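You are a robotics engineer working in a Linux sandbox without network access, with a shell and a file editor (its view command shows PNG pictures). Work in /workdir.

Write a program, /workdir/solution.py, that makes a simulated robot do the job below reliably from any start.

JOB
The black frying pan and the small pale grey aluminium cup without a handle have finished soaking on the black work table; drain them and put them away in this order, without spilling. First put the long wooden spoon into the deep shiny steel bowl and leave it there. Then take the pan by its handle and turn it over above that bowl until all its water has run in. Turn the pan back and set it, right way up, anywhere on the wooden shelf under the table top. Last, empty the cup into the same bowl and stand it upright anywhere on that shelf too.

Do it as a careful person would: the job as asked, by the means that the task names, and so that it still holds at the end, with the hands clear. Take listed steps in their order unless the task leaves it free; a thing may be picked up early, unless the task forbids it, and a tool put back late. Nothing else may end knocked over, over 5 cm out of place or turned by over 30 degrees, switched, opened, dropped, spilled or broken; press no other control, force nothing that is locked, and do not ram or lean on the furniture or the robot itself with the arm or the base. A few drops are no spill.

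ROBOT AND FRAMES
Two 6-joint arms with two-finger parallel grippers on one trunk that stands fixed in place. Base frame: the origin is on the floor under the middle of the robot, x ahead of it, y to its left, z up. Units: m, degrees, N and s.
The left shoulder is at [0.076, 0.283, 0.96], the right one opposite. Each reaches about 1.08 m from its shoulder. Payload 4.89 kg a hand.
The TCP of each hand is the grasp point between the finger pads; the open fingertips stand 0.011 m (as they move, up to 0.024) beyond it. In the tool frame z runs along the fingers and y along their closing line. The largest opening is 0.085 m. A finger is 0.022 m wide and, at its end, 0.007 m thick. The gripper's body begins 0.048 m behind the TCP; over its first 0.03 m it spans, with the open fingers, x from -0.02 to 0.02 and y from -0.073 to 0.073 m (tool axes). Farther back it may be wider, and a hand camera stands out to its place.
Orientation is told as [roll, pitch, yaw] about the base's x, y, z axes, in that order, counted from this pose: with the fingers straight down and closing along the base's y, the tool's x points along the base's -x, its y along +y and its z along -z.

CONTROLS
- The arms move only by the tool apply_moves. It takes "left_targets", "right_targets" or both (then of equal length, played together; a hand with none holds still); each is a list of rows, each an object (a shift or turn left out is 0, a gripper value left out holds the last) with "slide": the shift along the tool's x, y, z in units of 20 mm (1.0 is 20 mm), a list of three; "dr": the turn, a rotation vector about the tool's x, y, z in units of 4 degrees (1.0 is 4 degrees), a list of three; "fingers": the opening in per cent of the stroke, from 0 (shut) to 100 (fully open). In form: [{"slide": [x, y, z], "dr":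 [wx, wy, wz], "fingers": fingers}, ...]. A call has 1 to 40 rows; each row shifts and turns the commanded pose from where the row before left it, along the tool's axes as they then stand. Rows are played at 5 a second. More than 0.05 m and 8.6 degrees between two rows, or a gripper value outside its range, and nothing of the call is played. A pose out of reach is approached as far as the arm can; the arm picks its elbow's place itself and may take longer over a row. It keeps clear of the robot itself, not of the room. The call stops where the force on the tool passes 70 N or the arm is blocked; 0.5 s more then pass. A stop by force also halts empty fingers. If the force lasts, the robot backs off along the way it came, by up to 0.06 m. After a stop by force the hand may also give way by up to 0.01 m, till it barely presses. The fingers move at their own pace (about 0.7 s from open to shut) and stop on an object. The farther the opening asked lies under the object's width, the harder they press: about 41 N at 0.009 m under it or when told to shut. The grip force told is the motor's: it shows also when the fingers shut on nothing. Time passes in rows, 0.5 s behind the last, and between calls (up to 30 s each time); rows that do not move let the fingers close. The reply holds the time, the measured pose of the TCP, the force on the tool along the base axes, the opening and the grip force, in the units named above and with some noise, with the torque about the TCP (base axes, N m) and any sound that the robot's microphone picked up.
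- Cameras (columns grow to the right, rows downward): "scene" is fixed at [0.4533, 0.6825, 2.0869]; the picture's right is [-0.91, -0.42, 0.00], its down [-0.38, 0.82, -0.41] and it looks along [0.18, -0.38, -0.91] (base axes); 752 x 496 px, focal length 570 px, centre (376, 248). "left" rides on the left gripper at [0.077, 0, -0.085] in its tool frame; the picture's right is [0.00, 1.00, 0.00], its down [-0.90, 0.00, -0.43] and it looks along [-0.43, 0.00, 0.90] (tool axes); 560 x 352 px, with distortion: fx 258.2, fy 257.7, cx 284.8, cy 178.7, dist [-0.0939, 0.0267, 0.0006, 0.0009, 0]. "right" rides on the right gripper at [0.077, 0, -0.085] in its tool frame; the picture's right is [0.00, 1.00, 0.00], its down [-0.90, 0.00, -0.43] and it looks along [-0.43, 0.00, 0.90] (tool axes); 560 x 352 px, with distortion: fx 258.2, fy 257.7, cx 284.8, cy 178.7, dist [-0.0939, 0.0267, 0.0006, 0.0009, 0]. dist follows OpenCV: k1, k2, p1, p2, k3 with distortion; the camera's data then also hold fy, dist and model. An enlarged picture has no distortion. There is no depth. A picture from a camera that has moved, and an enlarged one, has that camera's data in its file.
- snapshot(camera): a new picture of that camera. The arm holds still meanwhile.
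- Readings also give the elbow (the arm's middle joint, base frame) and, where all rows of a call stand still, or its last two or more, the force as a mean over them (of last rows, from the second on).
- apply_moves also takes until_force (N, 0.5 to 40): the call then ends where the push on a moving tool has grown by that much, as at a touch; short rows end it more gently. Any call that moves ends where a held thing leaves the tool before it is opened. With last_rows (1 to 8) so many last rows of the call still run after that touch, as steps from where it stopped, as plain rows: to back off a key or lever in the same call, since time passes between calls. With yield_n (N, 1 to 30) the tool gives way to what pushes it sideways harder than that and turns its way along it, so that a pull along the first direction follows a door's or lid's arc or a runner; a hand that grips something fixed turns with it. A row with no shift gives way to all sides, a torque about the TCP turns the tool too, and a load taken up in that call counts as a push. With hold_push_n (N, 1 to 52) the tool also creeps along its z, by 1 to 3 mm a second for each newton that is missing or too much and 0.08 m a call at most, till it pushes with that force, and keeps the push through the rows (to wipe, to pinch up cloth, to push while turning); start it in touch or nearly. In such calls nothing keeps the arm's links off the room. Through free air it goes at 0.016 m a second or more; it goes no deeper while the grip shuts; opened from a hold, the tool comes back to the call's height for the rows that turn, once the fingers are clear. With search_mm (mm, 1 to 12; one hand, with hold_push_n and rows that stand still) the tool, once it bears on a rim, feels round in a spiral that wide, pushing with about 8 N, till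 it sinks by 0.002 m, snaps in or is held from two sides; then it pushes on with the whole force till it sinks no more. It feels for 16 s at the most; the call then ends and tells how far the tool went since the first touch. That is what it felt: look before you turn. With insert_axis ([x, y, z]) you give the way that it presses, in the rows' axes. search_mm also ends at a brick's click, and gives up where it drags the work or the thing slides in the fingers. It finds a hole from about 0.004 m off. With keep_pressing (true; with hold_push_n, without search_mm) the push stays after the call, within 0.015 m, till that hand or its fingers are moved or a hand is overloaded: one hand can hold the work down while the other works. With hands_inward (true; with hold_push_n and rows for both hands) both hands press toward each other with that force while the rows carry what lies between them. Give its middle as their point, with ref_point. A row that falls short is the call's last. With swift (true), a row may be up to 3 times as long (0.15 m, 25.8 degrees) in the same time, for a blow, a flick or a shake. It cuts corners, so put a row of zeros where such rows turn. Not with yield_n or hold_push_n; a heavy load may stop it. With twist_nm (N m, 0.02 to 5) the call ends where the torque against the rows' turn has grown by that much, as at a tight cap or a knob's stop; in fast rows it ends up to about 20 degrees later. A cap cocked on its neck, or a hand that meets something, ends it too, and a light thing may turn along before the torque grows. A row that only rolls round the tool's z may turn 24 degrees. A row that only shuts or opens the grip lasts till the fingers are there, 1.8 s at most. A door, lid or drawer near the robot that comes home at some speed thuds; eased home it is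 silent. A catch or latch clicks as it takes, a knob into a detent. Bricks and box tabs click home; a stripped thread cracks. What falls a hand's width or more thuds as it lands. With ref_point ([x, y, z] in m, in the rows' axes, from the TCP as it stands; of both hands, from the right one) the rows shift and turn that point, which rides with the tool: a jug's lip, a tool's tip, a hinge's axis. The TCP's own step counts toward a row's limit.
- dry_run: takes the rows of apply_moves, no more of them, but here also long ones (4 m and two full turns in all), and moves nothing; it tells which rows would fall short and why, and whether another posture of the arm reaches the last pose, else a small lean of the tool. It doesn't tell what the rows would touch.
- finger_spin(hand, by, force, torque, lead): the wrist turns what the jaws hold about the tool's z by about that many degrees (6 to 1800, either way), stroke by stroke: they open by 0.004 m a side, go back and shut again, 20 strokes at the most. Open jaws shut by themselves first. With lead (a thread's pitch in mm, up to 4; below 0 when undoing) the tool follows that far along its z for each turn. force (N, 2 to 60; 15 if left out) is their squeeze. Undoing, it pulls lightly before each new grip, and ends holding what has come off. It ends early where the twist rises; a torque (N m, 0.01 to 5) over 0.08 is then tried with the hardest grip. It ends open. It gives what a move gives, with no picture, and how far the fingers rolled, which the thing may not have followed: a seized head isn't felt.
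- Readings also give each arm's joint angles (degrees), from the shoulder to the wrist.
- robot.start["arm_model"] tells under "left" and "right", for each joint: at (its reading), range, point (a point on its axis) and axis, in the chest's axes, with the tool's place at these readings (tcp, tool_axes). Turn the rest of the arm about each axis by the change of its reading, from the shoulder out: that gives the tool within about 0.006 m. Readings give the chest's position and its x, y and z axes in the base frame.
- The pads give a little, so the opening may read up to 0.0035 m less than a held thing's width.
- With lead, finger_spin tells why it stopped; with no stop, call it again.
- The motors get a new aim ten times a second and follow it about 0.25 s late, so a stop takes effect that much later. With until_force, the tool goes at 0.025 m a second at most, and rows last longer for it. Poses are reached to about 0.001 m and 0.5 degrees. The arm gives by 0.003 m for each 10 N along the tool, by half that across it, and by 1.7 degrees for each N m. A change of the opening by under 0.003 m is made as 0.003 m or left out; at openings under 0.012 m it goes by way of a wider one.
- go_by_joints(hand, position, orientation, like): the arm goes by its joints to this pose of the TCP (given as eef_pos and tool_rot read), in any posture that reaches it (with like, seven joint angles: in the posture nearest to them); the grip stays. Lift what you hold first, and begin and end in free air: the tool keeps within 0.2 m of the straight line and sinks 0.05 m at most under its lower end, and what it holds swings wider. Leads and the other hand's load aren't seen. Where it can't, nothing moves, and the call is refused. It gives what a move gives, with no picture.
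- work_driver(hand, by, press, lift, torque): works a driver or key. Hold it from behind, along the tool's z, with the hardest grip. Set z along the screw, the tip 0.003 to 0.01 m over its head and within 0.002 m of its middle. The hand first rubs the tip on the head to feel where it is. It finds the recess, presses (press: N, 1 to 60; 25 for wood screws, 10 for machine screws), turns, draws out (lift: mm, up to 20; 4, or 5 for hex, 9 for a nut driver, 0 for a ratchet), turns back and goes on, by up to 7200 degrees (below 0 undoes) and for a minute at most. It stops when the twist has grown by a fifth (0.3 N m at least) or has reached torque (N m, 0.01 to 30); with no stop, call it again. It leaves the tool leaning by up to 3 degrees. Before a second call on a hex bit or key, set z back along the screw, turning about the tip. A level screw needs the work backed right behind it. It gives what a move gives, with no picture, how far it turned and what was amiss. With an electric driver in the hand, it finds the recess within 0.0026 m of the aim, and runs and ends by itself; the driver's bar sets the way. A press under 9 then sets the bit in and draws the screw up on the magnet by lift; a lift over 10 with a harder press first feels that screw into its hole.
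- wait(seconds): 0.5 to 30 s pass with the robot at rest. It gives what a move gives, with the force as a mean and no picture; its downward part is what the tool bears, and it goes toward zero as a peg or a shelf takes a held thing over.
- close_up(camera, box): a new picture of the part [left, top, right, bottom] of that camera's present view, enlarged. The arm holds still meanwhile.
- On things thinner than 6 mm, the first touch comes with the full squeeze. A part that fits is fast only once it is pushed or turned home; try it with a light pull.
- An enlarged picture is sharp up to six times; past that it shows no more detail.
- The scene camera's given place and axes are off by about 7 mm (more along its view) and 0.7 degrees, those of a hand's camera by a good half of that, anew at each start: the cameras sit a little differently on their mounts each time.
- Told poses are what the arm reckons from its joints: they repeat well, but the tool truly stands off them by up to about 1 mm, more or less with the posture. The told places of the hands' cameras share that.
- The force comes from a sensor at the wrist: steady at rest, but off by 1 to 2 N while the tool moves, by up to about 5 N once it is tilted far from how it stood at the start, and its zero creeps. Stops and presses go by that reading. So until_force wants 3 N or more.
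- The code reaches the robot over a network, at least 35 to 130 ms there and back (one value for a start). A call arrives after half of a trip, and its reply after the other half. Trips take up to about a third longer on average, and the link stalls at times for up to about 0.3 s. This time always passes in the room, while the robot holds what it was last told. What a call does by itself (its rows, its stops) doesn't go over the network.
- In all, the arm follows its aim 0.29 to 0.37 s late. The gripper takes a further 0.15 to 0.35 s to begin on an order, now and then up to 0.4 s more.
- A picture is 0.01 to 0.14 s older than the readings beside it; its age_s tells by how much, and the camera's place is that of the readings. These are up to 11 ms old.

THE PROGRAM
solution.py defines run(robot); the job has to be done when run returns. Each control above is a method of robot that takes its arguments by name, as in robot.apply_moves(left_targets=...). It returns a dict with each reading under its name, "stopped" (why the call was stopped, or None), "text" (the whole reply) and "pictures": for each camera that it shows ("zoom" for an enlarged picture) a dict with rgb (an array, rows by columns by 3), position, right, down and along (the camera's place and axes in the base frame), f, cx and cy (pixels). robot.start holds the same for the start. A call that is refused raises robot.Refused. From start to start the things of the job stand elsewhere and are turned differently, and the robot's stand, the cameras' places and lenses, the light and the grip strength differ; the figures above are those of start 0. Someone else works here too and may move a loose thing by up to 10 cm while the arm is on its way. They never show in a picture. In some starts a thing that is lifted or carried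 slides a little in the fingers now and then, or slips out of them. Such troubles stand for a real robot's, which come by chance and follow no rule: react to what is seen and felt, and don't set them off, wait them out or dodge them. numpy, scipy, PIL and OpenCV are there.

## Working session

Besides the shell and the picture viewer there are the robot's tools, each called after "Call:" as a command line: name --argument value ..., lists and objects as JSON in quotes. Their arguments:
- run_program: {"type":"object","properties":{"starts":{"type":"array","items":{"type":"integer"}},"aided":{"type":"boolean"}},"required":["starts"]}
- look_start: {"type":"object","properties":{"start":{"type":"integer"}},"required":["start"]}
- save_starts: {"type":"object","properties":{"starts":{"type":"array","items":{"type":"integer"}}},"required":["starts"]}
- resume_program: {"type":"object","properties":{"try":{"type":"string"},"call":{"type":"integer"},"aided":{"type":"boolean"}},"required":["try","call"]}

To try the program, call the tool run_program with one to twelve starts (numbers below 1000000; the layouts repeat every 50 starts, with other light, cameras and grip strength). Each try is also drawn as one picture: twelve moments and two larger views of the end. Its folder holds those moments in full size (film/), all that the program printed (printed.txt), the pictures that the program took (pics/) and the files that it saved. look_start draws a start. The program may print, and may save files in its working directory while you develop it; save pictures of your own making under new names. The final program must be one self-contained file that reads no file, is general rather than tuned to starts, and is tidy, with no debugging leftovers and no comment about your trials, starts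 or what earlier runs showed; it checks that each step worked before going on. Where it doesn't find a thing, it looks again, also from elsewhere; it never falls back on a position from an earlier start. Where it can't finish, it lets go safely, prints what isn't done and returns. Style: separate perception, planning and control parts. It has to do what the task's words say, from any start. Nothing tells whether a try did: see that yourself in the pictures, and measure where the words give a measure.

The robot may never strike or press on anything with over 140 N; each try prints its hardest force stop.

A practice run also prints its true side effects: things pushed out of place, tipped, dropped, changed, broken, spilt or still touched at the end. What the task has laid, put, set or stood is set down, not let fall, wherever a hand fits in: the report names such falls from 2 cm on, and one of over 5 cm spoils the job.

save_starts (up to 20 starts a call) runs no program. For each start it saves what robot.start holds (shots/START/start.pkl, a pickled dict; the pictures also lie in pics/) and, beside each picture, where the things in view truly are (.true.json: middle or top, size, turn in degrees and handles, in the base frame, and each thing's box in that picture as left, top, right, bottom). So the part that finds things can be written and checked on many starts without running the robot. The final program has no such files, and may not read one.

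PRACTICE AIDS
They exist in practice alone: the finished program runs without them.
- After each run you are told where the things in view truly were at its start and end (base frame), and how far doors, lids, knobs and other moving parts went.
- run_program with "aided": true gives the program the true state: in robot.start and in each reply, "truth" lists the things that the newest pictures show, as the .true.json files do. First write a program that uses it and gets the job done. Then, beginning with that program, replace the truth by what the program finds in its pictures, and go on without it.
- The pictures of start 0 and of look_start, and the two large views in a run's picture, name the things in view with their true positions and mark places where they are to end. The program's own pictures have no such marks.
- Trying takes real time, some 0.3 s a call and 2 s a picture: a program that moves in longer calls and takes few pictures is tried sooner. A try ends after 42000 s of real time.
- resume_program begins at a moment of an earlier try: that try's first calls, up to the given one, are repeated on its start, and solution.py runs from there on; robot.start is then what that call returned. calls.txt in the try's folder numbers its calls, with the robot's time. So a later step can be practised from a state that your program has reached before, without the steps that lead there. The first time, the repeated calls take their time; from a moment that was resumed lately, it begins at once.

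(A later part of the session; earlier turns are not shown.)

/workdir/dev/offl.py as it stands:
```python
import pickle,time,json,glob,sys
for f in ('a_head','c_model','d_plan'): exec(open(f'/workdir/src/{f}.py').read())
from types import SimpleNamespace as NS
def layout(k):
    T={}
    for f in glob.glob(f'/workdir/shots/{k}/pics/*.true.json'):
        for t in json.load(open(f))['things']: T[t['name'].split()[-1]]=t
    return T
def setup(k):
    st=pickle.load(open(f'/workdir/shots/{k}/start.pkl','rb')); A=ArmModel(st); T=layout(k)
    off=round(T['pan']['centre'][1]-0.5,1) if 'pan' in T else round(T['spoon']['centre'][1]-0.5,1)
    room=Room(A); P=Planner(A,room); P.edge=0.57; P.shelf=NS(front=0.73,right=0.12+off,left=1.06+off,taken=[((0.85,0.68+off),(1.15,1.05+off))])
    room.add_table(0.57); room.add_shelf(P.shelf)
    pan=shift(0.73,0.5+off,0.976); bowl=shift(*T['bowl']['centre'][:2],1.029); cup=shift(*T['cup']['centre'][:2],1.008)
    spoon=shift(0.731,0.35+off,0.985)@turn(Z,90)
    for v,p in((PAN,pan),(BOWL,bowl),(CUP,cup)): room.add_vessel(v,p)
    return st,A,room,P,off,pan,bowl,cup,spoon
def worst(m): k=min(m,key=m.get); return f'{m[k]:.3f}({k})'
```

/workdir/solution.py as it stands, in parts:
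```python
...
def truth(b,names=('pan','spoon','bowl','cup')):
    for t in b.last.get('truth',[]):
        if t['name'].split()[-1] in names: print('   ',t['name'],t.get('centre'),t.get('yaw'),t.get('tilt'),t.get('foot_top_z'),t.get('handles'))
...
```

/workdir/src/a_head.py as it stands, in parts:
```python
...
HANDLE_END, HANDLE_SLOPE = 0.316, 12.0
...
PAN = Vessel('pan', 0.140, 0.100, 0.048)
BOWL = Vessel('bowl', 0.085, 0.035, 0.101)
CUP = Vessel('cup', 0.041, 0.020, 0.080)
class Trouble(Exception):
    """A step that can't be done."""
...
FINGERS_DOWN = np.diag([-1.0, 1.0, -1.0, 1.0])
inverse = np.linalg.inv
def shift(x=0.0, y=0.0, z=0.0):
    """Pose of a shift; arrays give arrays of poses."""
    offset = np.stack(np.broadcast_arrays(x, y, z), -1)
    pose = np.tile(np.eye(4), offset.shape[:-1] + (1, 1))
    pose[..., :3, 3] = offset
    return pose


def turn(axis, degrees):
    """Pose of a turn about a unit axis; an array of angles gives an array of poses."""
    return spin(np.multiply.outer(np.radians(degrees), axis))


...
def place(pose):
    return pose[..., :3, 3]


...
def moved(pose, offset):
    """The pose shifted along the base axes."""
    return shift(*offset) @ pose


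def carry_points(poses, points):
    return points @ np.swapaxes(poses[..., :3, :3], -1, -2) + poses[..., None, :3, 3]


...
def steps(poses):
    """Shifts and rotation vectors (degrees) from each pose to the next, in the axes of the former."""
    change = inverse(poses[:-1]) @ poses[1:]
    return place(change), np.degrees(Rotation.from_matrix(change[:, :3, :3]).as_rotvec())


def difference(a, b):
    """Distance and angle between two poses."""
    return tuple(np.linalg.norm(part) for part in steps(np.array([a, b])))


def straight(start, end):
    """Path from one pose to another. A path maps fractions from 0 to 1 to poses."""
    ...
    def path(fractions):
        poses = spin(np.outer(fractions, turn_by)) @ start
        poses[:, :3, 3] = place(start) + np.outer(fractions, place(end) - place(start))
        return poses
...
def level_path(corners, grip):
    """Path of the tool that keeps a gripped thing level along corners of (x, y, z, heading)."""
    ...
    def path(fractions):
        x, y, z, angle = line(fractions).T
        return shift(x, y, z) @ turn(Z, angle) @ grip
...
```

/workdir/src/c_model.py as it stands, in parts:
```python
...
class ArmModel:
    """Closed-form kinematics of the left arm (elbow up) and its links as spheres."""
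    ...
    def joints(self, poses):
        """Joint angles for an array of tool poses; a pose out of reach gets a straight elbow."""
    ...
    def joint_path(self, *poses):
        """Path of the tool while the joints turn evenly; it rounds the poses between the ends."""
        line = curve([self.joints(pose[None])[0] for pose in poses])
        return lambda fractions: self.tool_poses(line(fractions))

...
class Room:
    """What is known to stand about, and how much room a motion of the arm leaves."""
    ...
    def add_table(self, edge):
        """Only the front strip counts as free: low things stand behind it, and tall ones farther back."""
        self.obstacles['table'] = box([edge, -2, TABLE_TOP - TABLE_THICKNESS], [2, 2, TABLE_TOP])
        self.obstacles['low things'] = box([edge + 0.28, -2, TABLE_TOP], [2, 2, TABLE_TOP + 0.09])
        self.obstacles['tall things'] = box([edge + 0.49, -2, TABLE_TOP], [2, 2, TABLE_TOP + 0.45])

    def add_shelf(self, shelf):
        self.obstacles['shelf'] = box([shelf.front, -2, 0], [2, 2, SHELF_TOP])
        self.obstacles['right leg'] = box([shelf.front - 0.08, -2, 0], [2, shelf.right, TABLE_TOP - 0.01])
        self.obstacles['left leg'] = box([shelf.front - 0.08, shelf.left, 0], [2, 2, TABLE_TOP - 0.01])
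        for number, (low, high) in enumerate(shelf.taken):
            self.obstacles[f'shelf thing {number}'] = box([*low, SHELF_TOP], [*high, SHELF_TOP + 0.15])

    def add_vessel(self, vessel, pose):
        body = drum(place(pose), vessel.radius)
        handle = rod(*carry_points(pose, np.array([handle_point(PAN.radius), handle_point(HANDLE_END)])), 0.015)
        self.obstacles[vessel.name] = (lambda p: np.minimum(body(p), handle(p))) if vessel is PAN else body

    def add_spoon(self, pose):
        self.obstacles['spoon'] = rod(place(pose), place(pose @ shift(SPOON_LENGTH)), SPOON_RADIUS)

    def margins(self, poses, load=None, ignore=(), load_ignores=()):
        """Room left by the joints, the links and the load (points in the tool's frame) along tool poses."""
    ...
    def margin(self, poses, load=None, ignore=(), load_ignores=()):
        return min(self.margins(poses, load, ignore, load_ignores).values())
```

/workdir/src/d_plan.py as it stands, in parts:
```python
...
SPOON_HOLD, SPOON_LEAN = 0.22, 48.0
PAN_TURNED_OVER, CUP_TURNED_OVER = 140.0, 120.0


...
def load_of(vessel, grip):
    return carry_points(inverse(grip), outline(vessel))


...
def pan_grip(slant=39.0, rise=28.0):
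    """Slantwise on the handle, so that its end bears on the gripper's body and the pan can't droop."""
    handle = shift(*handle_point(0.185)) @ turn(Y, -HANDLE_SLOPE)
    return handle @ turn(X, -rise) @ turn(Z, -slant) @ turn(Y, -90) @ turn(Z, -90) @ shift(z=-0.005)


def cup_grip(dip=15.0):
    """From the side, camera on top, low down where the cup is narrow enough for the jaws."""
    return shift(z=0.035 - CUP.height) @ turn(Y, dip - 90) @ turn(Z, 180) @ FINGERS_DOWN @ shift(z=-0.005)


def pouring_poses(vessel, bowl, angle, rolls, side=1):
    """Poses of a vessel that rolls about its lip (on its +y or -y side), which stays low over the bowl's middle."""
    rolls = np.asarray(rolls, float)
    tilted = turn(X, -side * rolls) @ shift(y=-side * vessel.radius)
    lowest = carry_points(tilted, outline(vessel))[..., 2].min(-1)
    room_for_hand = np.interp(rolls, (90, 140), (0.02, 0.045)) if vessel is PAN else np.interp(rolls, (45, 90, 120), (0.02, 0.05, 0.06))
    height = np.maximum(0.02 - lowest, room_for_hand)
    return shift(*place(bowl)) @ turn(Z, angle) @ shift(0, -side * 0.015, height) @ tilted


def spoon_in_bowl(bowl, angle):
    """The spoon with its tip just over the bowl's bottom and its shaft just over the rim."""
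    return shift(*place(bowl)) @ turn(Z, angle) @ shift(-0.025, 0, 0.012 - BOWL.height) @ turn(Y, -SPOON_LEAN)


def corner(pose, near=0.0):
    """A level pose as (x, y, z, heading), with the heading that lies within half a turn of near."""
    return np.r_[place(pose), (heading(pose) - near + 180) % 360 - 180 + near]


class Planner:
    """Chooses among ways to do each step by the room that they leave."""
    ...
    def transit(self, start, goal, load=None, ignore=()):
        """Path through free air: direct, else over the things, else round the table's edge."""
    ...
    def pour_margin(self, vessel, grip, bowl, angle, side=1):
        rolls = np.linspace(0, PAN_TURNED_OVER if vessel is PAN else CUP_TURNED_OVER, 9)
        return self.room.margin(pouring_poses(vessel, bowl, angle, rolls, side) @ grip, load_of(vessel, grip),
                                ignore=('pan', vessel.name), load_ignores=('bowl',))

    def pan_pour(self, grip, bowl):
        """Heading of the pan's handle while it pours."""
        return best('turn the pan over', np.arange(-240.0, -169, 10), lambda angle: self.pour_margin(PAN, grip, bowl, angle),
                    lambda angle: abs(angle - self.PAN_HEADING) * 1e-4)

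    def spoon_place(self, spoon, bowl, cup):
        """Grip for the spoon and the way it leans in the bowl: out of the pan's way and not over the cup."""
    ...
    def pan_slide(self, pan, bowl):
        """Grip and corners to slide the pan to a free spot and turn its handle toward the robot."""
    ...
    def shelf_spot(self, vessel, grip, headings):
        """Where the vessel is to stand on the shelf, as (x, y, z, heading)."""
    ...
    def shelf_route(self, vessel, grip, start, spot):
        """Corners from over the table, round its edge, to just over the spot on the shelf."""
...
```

```bash
cd /workdir; cat > /tmp/t4.py <<'E'
exec(open('/workdir/dev/offl.py').read())
def w3(m): return ' '.join(f'{m[k]:.3f}({k})' for k in sorted(m,key=m.get)[:3])
for k in (32,):
    st,A,room,P,off,pan,bowl,cup,spoon=setup(k); A.flipped=True; G=cup_grip()
    for side in (1,-1):
      for a in range(-60,61,30):
        ps=pouring_poses(CUP,bowl,a,np.linspace(0,120,9),side)@G
        print(k,side,a,w3(room.margins(ps,load_of(CUP,G),('pan','cup'),('bowl',))),A.joints(ps)[[0,-1]].round().tolist())
st,A,room,P,off,pan,bowl,cup,spoon=setup(36); A.flipped=True; G=cup_grip()
for a in range(-80,81,20):
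    g=cup@turn(Z,a)@G; ps=np.array([g@shift(z=-0.09),g]); print(a,w3(room.margins(ps,ignore=('cup','table','pan'))),A.joints(ps)[-1].round())
E
python3 /tmp/t4.py
```

```text
32 1 -60 -0.020(joints) -0.001(arm/bowl) 0.027(arm/table) [[-31.0, 45.0, 62.0, 283.0, -15.0, -95.0], [-31.0, 44.0, 83.0, 189.0, -16.0, -88.0]]
32 1 -30 -0.001(arm/bowl) 0.018(joints) 0.068(hand/fore) [[-24.0, 21.0, 87.0, -7.0, -38.0, -20.0], [-29.0, 19.0, 94.0, 46.0, -19.0, 141.0]]
32 1 0 -0.001(arm/bowl) 0.051(load/low things) 0.076(hand/fore) [[-10.0, 18.0, 90.0, 3.0, -80.0, -3.0], [-19.0, 14.0, 100.0, 33.0, -58.0, 124.0]]
32 1 30 -0.001(arm/bowl) 0.033(load/low things) 0.049(hand/fore) [[3.0, 29.0, 74.0, -5.0, -122.0, 9.0], [-4.0, 18.0, 95.0, 30.0, -102.0, 118.0]]
32 1 60 -0.029(hand/fore) -0.001(arm/bowl) 0.031(load/low things) [[8.0, 56.0, 29.0, -40.0, -154.0, 33.0], [5.0, 30.0, 77.0, 29.0, -142.0, 110.0]]
32 -1 -60 -0.281(joints) -0.001(arm/bowl) 0.031(load/low things) [[-31.0, 70.0, 16.0, 261.0, -15.0, -94.0], [-31.0, 27.0, 84.0, 413.0, -14.0, -88.0]]
32 -1 -30 -0.001(arm/bowl) 0.033(load/low things) 0.049(joints) [[-31.0, 32.0, 70.0, -17.0, -32.0, -25.0], [-27.0, 17.0, 95.0, 33.0, -47.0, -112.0]]
32 -1 0 -0.001(arm/bowl) 0.051(load/low things) 0.078(hand/fore) [[-23.0, 18.0, 90.0, 2.0, -68.0, -6.0], [-14.0, 14.0, 100.0, 31.0, -89.0, -119.0]]
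32 -1 30 -0.001(arm/bowl) 0.056(hand/fore) 0.073(joints) [[-8.0, 19.0, 89.0, 2.0, -111.0, 6.0], [-0.0, 21.0, 91.0, 32.0, -132.0, -126.0]]
32 -1 60 -0.024(hand/fore) -0.003(joints) -0.001(arm/bowl) [[4.0, 34.0, 67.0, -20.0, -150.0, 28.0], [7.0, 31.0, 78.0, 56.0, -168.0, -155.0]]
-80 -0.052(arm/low things) -0.019(joints) -0.002(arm/bowl) [ -9.  73.  25. 282. -15. -85.]
-60 -0.039(arm/bowl) 0.010(arm/low things) 0.026(joints) [ -7.  47.  65. -13. -27. -32.]
-40 -0.064(arm/bowl) 0.039(arm/low things) 0.054(arm/right leg) [ -2.  36.  82.   8. -49. -13.]
-20 -0.072(arm/bowl) 0.043(arm/right leg) 0.066(arm/low things) [  5.  32.  88.  15. -76.  -4.]
0 -0.064(arm/bowl) 0.039(arm/right leg) 0.079(hand/fore) [  14.   34.   84.   13. -103.    4.]
20 -0.043(arm/bowl) 0.018(hand/fore) 0.030(arm/right leg) [  21.   42.   71.    4. -129.   13.]
40 -0.030(hand/fore) -0.004(arm/bowl) 0.026(joints) [  25.   58.   43.  -22. -151.   29.]
60 -0.071(hand/fore) -0.045(arm/bowl) -0.005(joints) [  27.   84.    0.  276. -165.   78.]
80 -0.052(arm/bowl) -0.049(hand/fore) -0.019(arm/right leg) [  26.   90.    0.  224. -158.  138.]
```

```bash
cd /workdir; cat > /tmp/t6.py <<'E'
exec(open('/workdir/dev/offl.py').read())
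for k in range(40):
  try:
    st,A,room,P,off,pan,bowl,cup,spoon=setup(k); d=place(cup)-place(bowl); A.flipped=True; G=cup_grip()
    def mg(a):
        g=cup@turn(Z,a)@G; return room.margin(np.array([g@shift(z=-0.09),g]),ignore=('cup','table','pan','right leg'))
    a=max(range(-60,61,10),key=mg)
    print(k,off,(place(bowl)[:2]-[0,off]).round(3),(place(cup)[:2]-[0,off]).round(3),round(np.hypot(*d[:2]),3),round(np.degrees(np.arctan2(d[1],d[0]))),a,round(mg(a),3))
  except KeyError as e: print(k,e)
E
python3 /tmp/t6.py
```

```text
0 0.0 [0.679 0.142] [ 0.671 -0.114] 0.256 -92 -20 0.065
1 0.0 [0.708 0.163] [ 0.748 -0.147] 0.313 -83 -20 0.067
2 0.0 [0.788 0.199] [ 0.727 -0.016] 0.223 -106 -10 0.076
3 0.0 [0.717 0.196] [ 0.657 -0.13 ] 0.331 -100 -30 0.083
4 0.0 [0.819 0.223] [ 0.677 -0.109] 0.361 -113 -30 0.083
5 0.1 [0.718 0.118] [ 0.615 -0.056] 0.202 -121 -20 0.076
6 0.0 [0.674 0.212] [ 0.637 -0.035] 0.25 -99 -20 0.081
7 0.0 [0.724 0.194] [ 0.639 -0.057] 0.265 -109 -30 0.084
8 0.0 [0.644 0.202] [ 0.68  -0.151] 0.355 -84 -20 0.076
9 0.0 [0.685 0.232] [ 0.759 -0.012] 0.255 -73 -10 0.054
10 0.0 [0.723 0.116] [ 0.685 -0.183] 0.301 -97 -20 0.073
11 0.0 [0.665 0.19 ] [ 0.727 -0.062] 0.26 -76 -10 0.057
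12 0.0 [0.749 0.22 ] [ 0.749 -0.188] 0.408 -90 -30 0.083
13 0.0 [0.749 0.221] [0.761 0.004] 0.217 -87 -10 0.056
14 0.0 [0.677 0.19 ] [ 0.649 -0.028] 0.22 -97 -10 0.061
15 0.0 [0.684 0.196] [ 0.634 -0.183] 0.382 -98 -40 0.083
16 0.0 [0.805 0.246] [0.671 0.026] 0.258 -121 -20 0.083
17 0.0 [0.722 0.181] [ 0.739 -0.163] 0.344 -87 -20 0.078
18 0.0 [0.681 0.165] [ 0.71  -0.132] 0.298 -84 -20 0.065
19 0.0 [0.709 0.23 ] [0.64  0.055] 0.188 -112 -10 0.064
20 0.0 [0.712 0.115] [ 0.725 -0.119] 0.234 -87 -20 0.056
21 0.0 [0.672 0.233] [ 0.629 -0.188] 0.423 -96 -40 0.083
22 0.0 [0.708 0.21 ] [ 0.637 -0.063] 0.282 -105 -30 0.084
23 0.0 [0.664 0.209] [ 0.734 -0.171] 0.386 -80 -20 0.077
24 0.0 [0.689 0.201] [ 0.751 -0.034] 0.243 -75 -10 0.054
25 0.0 [0.647 0.222] [ 0.609 -0.139] 0.363 -96 -30 0.082
26 0.0 [0.718 0.216] [0.684 0.064] 0.156 -103 0 0.038
27 0.0 [0.727 0.243] [ 0.754 -0.02 ] 0.264 -84 -10 0.072
28 0.0 [0.76  0.224] [ 0.738 -0.162] 0.387 -93 -30 0.083
29 0.0 [0.656 0.235] [0.742 0.073] 0.183 -62 10 0.018
30 0.0 [0.719 0.218] [ 0.63  -0.137] 0.366 -104 -30 0.082
31 0.0 [0.681 0.131] [ 0.73  -0.105] 0.241 -78 -10 0.056
32 0.2 [0.79  0.226] [ 0.666 -0.018] 0.274 -117 -10 0.08
33 0.1 [0.77 0.2 ] [0.624 0.227] 0.148 170 10 0.065
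34 0.0 [0.788 0.23 ] [ 0.733 -0.125] 0.359 -99 -30 0.084
35 0.0 [0.676 0.153] [ 0.77 -0.01] 0.188 -60 10 0.013
36 0.0 [0.643 0.215] [0.809 0.157] 0.176 -19 30 -0.015
37 0.0 [0.808 0.212] [0.632 0.033] 0.251 -135 -20 0.083
38 0.0 [0.708 0.215] [ 0.645 -0.067] 0.289 -103 -30 0.084
39 0.0 [0.812 0.208] [ 0.687 -0.19 ] 0.417 -107 -40 0.082
```

```bash
cd /workdir; python3 - <<'E'
p='src/d_plan.py'; s=open(p).read()
a=s.index("    lowest = carry_points(tilted"); b=s.index("    return shift(*place(bowl)) @ turn(Z, angle) @ shift(0, -side")
s=s[:a]+"    height = np.interp(rolls, *LIP_OVER_BOWL[vessel.name])\n"+s[b:]
s=s.replace("PAN_TURNED_OVER, CUP_TURNED_OVER = 140.0, 120.0\n","""# By roll angle: how high the lip must be over the bowl's rim for the vessel and the hand to clear it,
# and when each angle is reached, so that the water runs in a thin, even stream.
LIP_OVER_BOWL = {'pan': ((0, 20, 40, 90, 140), (0.068, 0.052, 0.032, 0.03, 0.045)),
                 'cup': ((0, 45, 60, 90, 120), (0.1, 0.07, 0.064, 0.048, 0.048))}
ROLL_TIMES = {'pan': ((0, 10, 20, 26, 36, 60, 125, 140), (0, 3, 11, 14.5, 17.5, 20.4, 22.8, 23.8)),
              'cup': ((0, 20, 50, 75, 110, 120), (0, 1.4, 4.4, 6.2, 7.4, 8))}
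""")
s=s.replace("np.linspace(0, PAN_TURNED_OVER if vessel is PAN else CUP_TURNED_OVER, 9)","np.linspace(0, ROLL_TIMES[vessel.name][0][-1], 9)")
open(p,'w').write(s)
E
python3 /tmp/t3.py 0 1 4 12 21 26 29 32 33 35
```

```text
0 off0.0 b[0.679 0.142] c[ 0.671 -0.114] lean -45.0 fl-1 pour -220.0 0.027 spot [   0.48 -200.  ] [   0.37    0.65    0.57 -235.  ] 0.031(load/low things)
      cup -10.0 0.052(arm/right leg) 1 -15 0.017(arm/bowl) spot [  0.68 -15.  ] [0.47 0.65 0.68 5.  ] 0.024(load/shelf thing 0) 1.4
1 off0.0 b[0.708 0.163] c[ 0.748 -0.147] lean -30.0 fl-1 pour -210.0 0.029 spot [   0.48 -200.  ] [   0.37    0.65    0.57 -235.  ] 0.031(load/low things)
      cup -10.0 0.030(arm/right leg) 1 -15 0.017(arm/bowl) spot [  0.68 -15.  ] [0.47 0.65 0.68 5.  ] 0.024(load/shelf thing 0) 1.4
4 off0.0 b[0.819 0.223] c[ 0.677 -0.109] lean -30.0 fl-1 pour -210.0 0.024 spot [   0.48 -200.  ] [   0.37    0.55    0.57 -220.  ] 0.024(load/tall things)
      cup -10.0 0.049(arm/right leg) 1 -15 0.017(arm/bowl) spot [  0.68 -15.  ] [0.47 0.65 0.68 5.  ] 0.024(load/shelf thing 0) 1.5
12 off0.0 b[0.749 0.22 ] c[ 0.749 -0.188] lean -30.0 fl-1 pour -210.0 0.029 spot [   0.48 -200.  ] [   0.37    0.65    0.57 -235.  ] 0.031(load/low things)
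      cup -10.0 0.030(arm/right leg) 1 -15 0.017(arm/bowl) spot [  0.68 -15.  ] [0.47 0.65 0.68 5.  ] 0.024(load/shelf thing 0) 1.5
21 off0.0 b[0.672 0.233] c[ 0.629 -0.188] lean -30.0 fl-1 pour -210.0 0.029 spot [   0.48 -200.  ] [   0.37    0.65    0.57 -235.  ] 0.031(load/low things)
      cup -20.0 0.071(arm/right leg) 1 -15 0.017(arm/bowl) spot [  0.68 -15.  ] [0.47 0.65 0.68 5.  ] 0.024(load/shelf thing 0) 1.5
26 off0.0 b[0.718 0.216] c[0.684 0.064] lean -30.0 fl-1 pour -210.0 0.029 spot [   0.48 -200.  ] [   0.37    0.65    0.57 -235.  ] 0.031(load/low things)
      cup 0.0 0.038(arm/bowl) 1 0 0.017(arm/bowl) spot [  0.68 -15.  ] [0.47 0.65 0.68 5.  ] 0.024(load/shelf thing 0) 1.5
29 off0.0 b[0.656 0.235] c[0.742 0.073] lean -30.0 fl-1 pour -210.0 0.029 spot [   0.48 -200.  ] [   0.37    0.65    0.57 -235.  ] 0.035(load/low things)
      cup 10.0 0.018(arm/bowl) 1 15 0.017(arm/bowl) spot [  0.68 -15.  ] [0.47 0.65 0.68 5.  ] 0.024(load/shelf thing 0) 1.5
32 off0.2 b[0.79  0.426] c[0.666 0.182] lean -30.0 fl-1 pour -210.0 0.029 spot [   0.64 -200.  ] [   0.37    0.65    0.57 -235.  ] 0.031(load/low things)
      cup 0.0 0.060(arm/right leg) 1 0 0.017(arm/bowl) spot [0.44 0.  ] [ 0.47  0.65  0.68 20.  ] 0.035(joints) 1.5
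33 off0.1 b[0.77 0.3 ] c[0.624 0.327] lean -30.0 fl-1 pour -210.0 0.029 spot [   0.58 -200.  ] [   0.37    0.65    0.57 -235.  ] 0.031(load/low things)
      cup 0.0 0.077(joints) 1 0 0.017(arm/bowl) spot [  0.34 -15.  ] [0.47 0.55 0.68 5.  ] 0.026(arm/stand) 1.5
35 off0.0 b[0.676 0.153] c[ 0.77 -0.01] lean -90.0 fl-1 pour -220.0 0.031 spot [   0.48 -200.  ] [   0.37    0.65    0.57 -235.  ] 0.031(load/low things)Trouble('there is no room to reach the cup') 0.6
```

```bash
cd /workdir; sed -i 's/\[2, shelf.right, TABLE_TOP - 0.01\]/[2, shelf.right, TABLE_TOP - 0.08]/; s/\[2, 2, TABLE_TOP - 0.01\])/[2, 2, TABLE_TOP - 0.08])/' src/c_model.py
cat > src/e_control.py <<'E'
# ================================================================================================
# Control
# ================================================================================================
@dataclass(frozen=True)
class Pace:
    """Top speed (m/s), top rate of turn (degrees/s) and the time taken to reach them."""
    speed: float
    turning: float
    ramp: float


BRISK = Pace(0.22, 38, 0.5)
CAREFUL = Pace(0.07, 20, 0.6)
CARRYING = Pace(0.2, 34, 0.9)
STEADY = Pace(0.07, 12, 2.0)
SLIDING = Pace(0.04, 12, 1.6)
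CREEPING = Pace(0.01, 4, 1.2)
ROWS_PER_SECOND, ROWS_PER_CALL, STROKE = 5, 40, 0.085


def timed(path, pace):
    """Cut a path into runs of poses, one for each call, that start and end gently."""
    fractions = np.linspace(0, 1, 200)
    shifts, turns = steps(path(fractions))
    clock = np.r_[0, np.cumsum(np.maximum(np.linalg.norm(shifts, axis=1) / pace.speed,
                                          np.linalg.norm(turns, axis=1) / pace.turning) + 1e-6)]
    calls = int(np.ceil(clock[-1] / (ROWS_PER_CALL / ROWS_PER_SECOND - pace.ramp)))
    share = clock[-1] / calls
    ramp = min(pace.ramp, np.sqrt(share * pace.ramp))
    count = min(ROWS_PER_CALL, int(np.ceil((max(share, ramp) + ramp) * ROWS_PER_SECOND)))
    time = (np.arange(count) + 0.5) / ROWS_PER_SECOND
    progress = np.cumsum(np.sin(np.pi / 2 * np.minimum(1, np.minimum(time, time[::-1]) / ramp)) ** 2)
    return [path(np.interp((call + progress / progress[-1]) * share, clock, fractions)) for call in range(calls)]


class Hand:
    """One arm with its gripper and camera."""

    def __init__(self, robot, side):
        self.robot, self.side = robot, side
        self.reading = robot.start
        self.aim = self.pose
        self.loaded = False

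    def read(self, name):
        return np.array(self.reading[f'{self.side}_{name}'])

    @property
    def pose(self):
        pose = shift(*self.read('eef_pos'))
        pose[:3, :3] = Rotation.from_euler('xyz', self.read('tool_rot'), degrees=True).as_matrix()
        return pose @ FINGERS_DOWN

    @property
    def opening(self):
        return float(self.read('opening'))

    def play(self, poses, opening=None, **options):
        """One row for each pose; tells whether all were played. A loaded arm sags, so its rows start from its aim."""
        shifts, turns = steps(np.concatenate([[self.aim if self.loaded else self.pose], poses]))
        rows = [{'slide': (a / 0.02).tolist(), 'dr': (b / 4).tolist()} for a, b in zip(shifts, turns)]
        if opening is not None:
            rows[0]['fingers'] = 100 * opening / STROKE
        self.reading = self.robot.apply_moves(**{f'{self.side}_targets': rows}, **options)
        self.aim = self.pose if self.reading['stopped'] else poses[-1]
        return not self.reading['stopped']

    def play_all(self, poses, opening=None):
        for first in range(0, len(poses), ROWS_PER_CALL):
            if not self.play(poses[first:first + ROWS_PER_CALL], opening):
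                raise Trouble(f'the {self.side} arm was stopped: {self.reading["stopped"]}')
        distance, angle = difference(self.aim, self.pose)
        if distance > 0.025 or angle > 7:
            self.aim = self.pose
            raise Trouble(f'the {self.side} arm fell short of its goal')

    def follow(self, path, pace, opening=None):
        for poses in timed(path, pace):
            self.play_all(poses, opening)

    def go(self, goal, pace, opening=None):
        self.follow(straight(self.aim, goal), pace, opening)

    def go_by_joints(self, goal, joints):
        angles = Rotation.from_matrix((goal @ FINGERS_DOWN)[:3, :3]).as_euler('xyz', degrees=True)
        self.reading = self.robot.go_by_joints(hand=self.side, position=place(goal).tolist(),
                                               orientation=angles.tolist(), like=np.insert(joints, 2, 0).tolist())
        self.aim = self.pose
        if self.reading['stopped']:
            raise Trouble(f'the {self.side} arm was stopped: {self.reading["stopped"]}')

    def lower_to_touch(self, depth, force):
        """Sink until the push has grown by this force; tells whether it did."""
        drops = np.linspace(0, depth, int(np.ceil(depth / 0.003)) + 1)[1:]
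        return not self.play(shift(z=-drops) @ self.aim, until_force=force)

    def set_opening(self, opening):
        row = {'fingers': 100 * opening / STROKE}
        self.reading = self.robot.apply_moves(**{f'{self.side}_targets': [row]})

    def grip(self, opening=0.0):
        self.set_opening(opening)
        self.loaded = True

    def release(self, opening):
        self.set_opening(opening)
        self.loaded = False

    def holds(self, least, most):
        return least < self.opening < most and self.read('grasp_force') > 5

    def bears(self):
        """The downward force on the tool at rest."""
        self.reading = self.robot.wait(seconds=0.5)
        return -self.read('mean force')[2]

    def picture(self):
        return View(self.robot.snapshot(camera=self.side)['pictures'][self.side])


E
cat > dev/base.py <<'E'

import os, time, pickle, sys
from types import SimpleNamespace as NS
np.set_printoptions(suppress=True, precision=3, linewidth=200)
class Woke(BaseException): pass
class Watch:
    """Dev wrapper: logs calls and aborts when the water wakes."""
    def __init__(s, robot, guard=True):
        s.r=robot; s.start=robot.start; s.Refused=robot.Refused; s.t=robot.start['t']; s.guard=guard; s.n=0; s.truth={}; s.verbose=False; s.awake=False; s.note(robot.start)
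    def note(s,rep):
        for t in rep.get('truth',[]): s.truth[t['name'].split()[-1]]=t
    def __getattr__(s,name):
        def call(**kw):
            t0=time.time(); rep=getattr(s.r,name)(**kw); real=time.time()-t0; s.n+=1; s.note(rep)
            if 't' in rep:
                sim=rep['t']-s.t; s.t=rep['t']; s.last=rep
                slow=real>25+9*sim
                if s.verbose or rep.get('stopped') or slow!=s.awake:
                    print(f'  #{s.n} {name} t={s.t:.1f} real={real:.0f} sim={sim:.1f}',np.array(rep['left_eef_pos']),'F',rep['left_wrist_force'],'T',rep['left_wrist_torque'],'op',rep['left_opening'],rep.get('stopped') or '',flush=True)
                s.awake=slow
                if slow and s.guard: raise Woke()
            return rep
        return call
def start_number(): return int(os.getcwd().split('start')[-1].split('_')[0])
def true_pose(t):
    n=t['name'].split()[-1]; c=np.array(t['centre'])
    if n=='pan':
        h=np.array(t['handles'][0]); a=np.degrees(np.arctan2(h[1]-c[1],h[0]-c[0])); return shift(c[0],c[1],0.976)@turn(Z,a)@shift(-0.088)
    if n=='spoon':
        h=np.array(t['handles'][0]); a=np.degrees(np.arctan2(h[1]-c[1],h[0]-c[0])); return shift(*c)@turn(Z,a)@shift(-0.1495,0,0.001)
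    return shift(c[0],c[1],t['foot_top_z'][1])
def brief(t): return f"{t['name'].split()[-1]} c{t['centre']} yaw{t['yaw']} tilt{t['tilt']} z{t['foot_top_z']} h{t.get('handles')}"
E
cat > dev/x1.py <<'E'
class View:
    def __init__(s,p): s.p=p
VAR={0:(39,28,0.0),50:(37,28,0.003),100:(37,50,0.003),150:(36,70,0.003),200:(35,28,0.003)}
def run(robot):
    try: main(Watch(robot))
    except Woke: print('WOKE')
    except Trouble as e: print('TROUBLE',e)
def main(w):
    slant,rise,over=VAR[start_number()]; print('variant',slant,rise,over)
    L=Hand(w,'left'); R=Hand(w,'right'); A=ArmModel(w.start); room=Room(A); P=Planner(A,room)
    R.go(shift(0.35,-0.3,1.3)@FINGERS_DOWN,BRISK)
    L.follow(P.transit(L.aim,shift(0.62,0.3,1.35)@turn(Y,8)@FINGERS_DOWN),BRISK); L.picture()
    pan,bowl,cup,spoon=(true_pose(w.truth[n]) for n in('pan','bowl','cup','spoon')); off=round(place(pan)[1]-0.5,1)
    P.edge=0.57; P.shelf=NS(front=0.73,right=0.12+off,left=1.06+off,taken=[((0.85,0.68+off),(1.15,1.05+off))]); room.add_table(0.57); room.add_shelf(P.shelf)
    for v,p in((PAN,pan),(BOWL,bowl),(CUP,cup)): room.add_vessel(v,p)
    G,lean=P.spoon_place(spoon,bowl,cup); g=spoon@G
    L.follow(P.transit(L.aim,moved(g,0.08*Z)),BRISK,0.045); L.go(g,CAREFUL); L.grip(); L.go(moved(g,0.08*Z),CAREFUL)
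    goal=spoon_in_bowl(bowl,lean)@G
    L.follow(A.joint_path(L.aim,moved(g,0.25*Z),moved(goal,0.2*Z),moved(goal,0.12*Z)),CARRYING); L.go(goal,CAREFUL); L.lower_to_touch(0.012,3); L.release(0.04); L.go(L.aim@shift(z=-0.07),CAREFUL); L.picture(); print(brief(w.truth['spoon']))
    room.add_spoon(spoon_in_bowl(bowl,lean)@turn(Y,5))
    G,cs=P.pan_slide(pan,bowl); g=moved(pan@G,[0,{0:0,50:0.003,100:0.006,150:0.002,200:0.004}[start_number()],0])
    L.follow(P.transit(L.aim,g@shift(z=-0.08),ignore=('low things',)),BRISK,0.05); L.go(g,CAREFUL); L.grip(); print('pinched',L.opening,L.read('grasp_force'),L.read('wrist_force'))
    cs[0]=corner(L.aim@inverse(G)); L.follow(level_path(cs,G),SLIDING); L.release(0.05); want=L.pose@inverse(G); L.go(L.aim@shift(z=-0.1),CAREFUL); L.picture()
    pan=true_pose(w.truth['pan']); print('slid',corner(want),corner(pan)); room.add_vessel(PAN,pan)
    G=pan_grip(slant,rise); out=(pan@turn(Y,-HANDLE_SLOPE)@turn(X,-rise))[:3,:3]@-Y; g=moved(pan@G,-over*out)
    L.follow(A.joint_path(L.aim,moved(L.aim,0.06*Z),moved(g,0.06*out+0.1*Z),moved(g,0.06*out)),BRISK,0.045)
    w.verbose=True
    L.go(moved(g,0.012*out),CAREFUL); L.go(g,CREEPING); L.set_opening(0.03); L.grip()
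    ref=None
    def rel(tag):
        nonlocal ref
        L.bears(); L.picture(); t=w.truth['pan']; pts=carry_points(inverse(L.pose@inverse(G)),np.array([t['centre'],t['handles'][0]]))
        if ref is None: ref=pts; print(tag,pts.ravel())
        print(tag,((pts-ref)*1000).round(1).ravel(),t['tilt'],t['foot_top_z'],'err',np.array(difference(L.aim,L.pose)))
    rel('gripped'); g=L.aim
    L.go(moved(g,0.012*Z),CREEPING); rel('12')
    L.go(moved(g,0.03*Z),CREEPING); rel('30')
    L.go(moved(g,0.1*Z),STEADY); rel('100')
    w.wait(seconds=10); rel('wait')
    if rise<40:
        a=P.pan_pour(G,bowl); L.follow(level_path([corner(L.aim@inverse(G),-200),corner(pouring_poses(PAN,bowl,a,[0])[0],-200)],G),STEADY); rel('bowl')
        L.follow(lambda f:pouring_poses(PAN,bowl,a,10*f)@G,CREEPING); rel('roll10'); R.picture(); w.snapshot(camera='scene')
        L.follow(lambda f:pouring_poses(PAN,bowl,a,10-10*f)@G,CREEPING); rel('roll0')
        spot=P.shelf_spot(PAN,G,(-210,-200,-190)); r=P.shelf_route(PAN,G,corner(L.aim@inverse(G),-200),spot)
        L.follow(level_path(r,G),STEADY); rel('shelf')
E
cat > mk.sh <<'E'
#!/bin/bash
cat "$@" > solution.py; python3 -m py_compile solution.py
E
chmod +x mk.sh; ./mk.sh src/a_head.py src/c_model.py src/d_plan.py src/e_control.py dev/base.py dev/x1.py
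```

```text
(no output)
```

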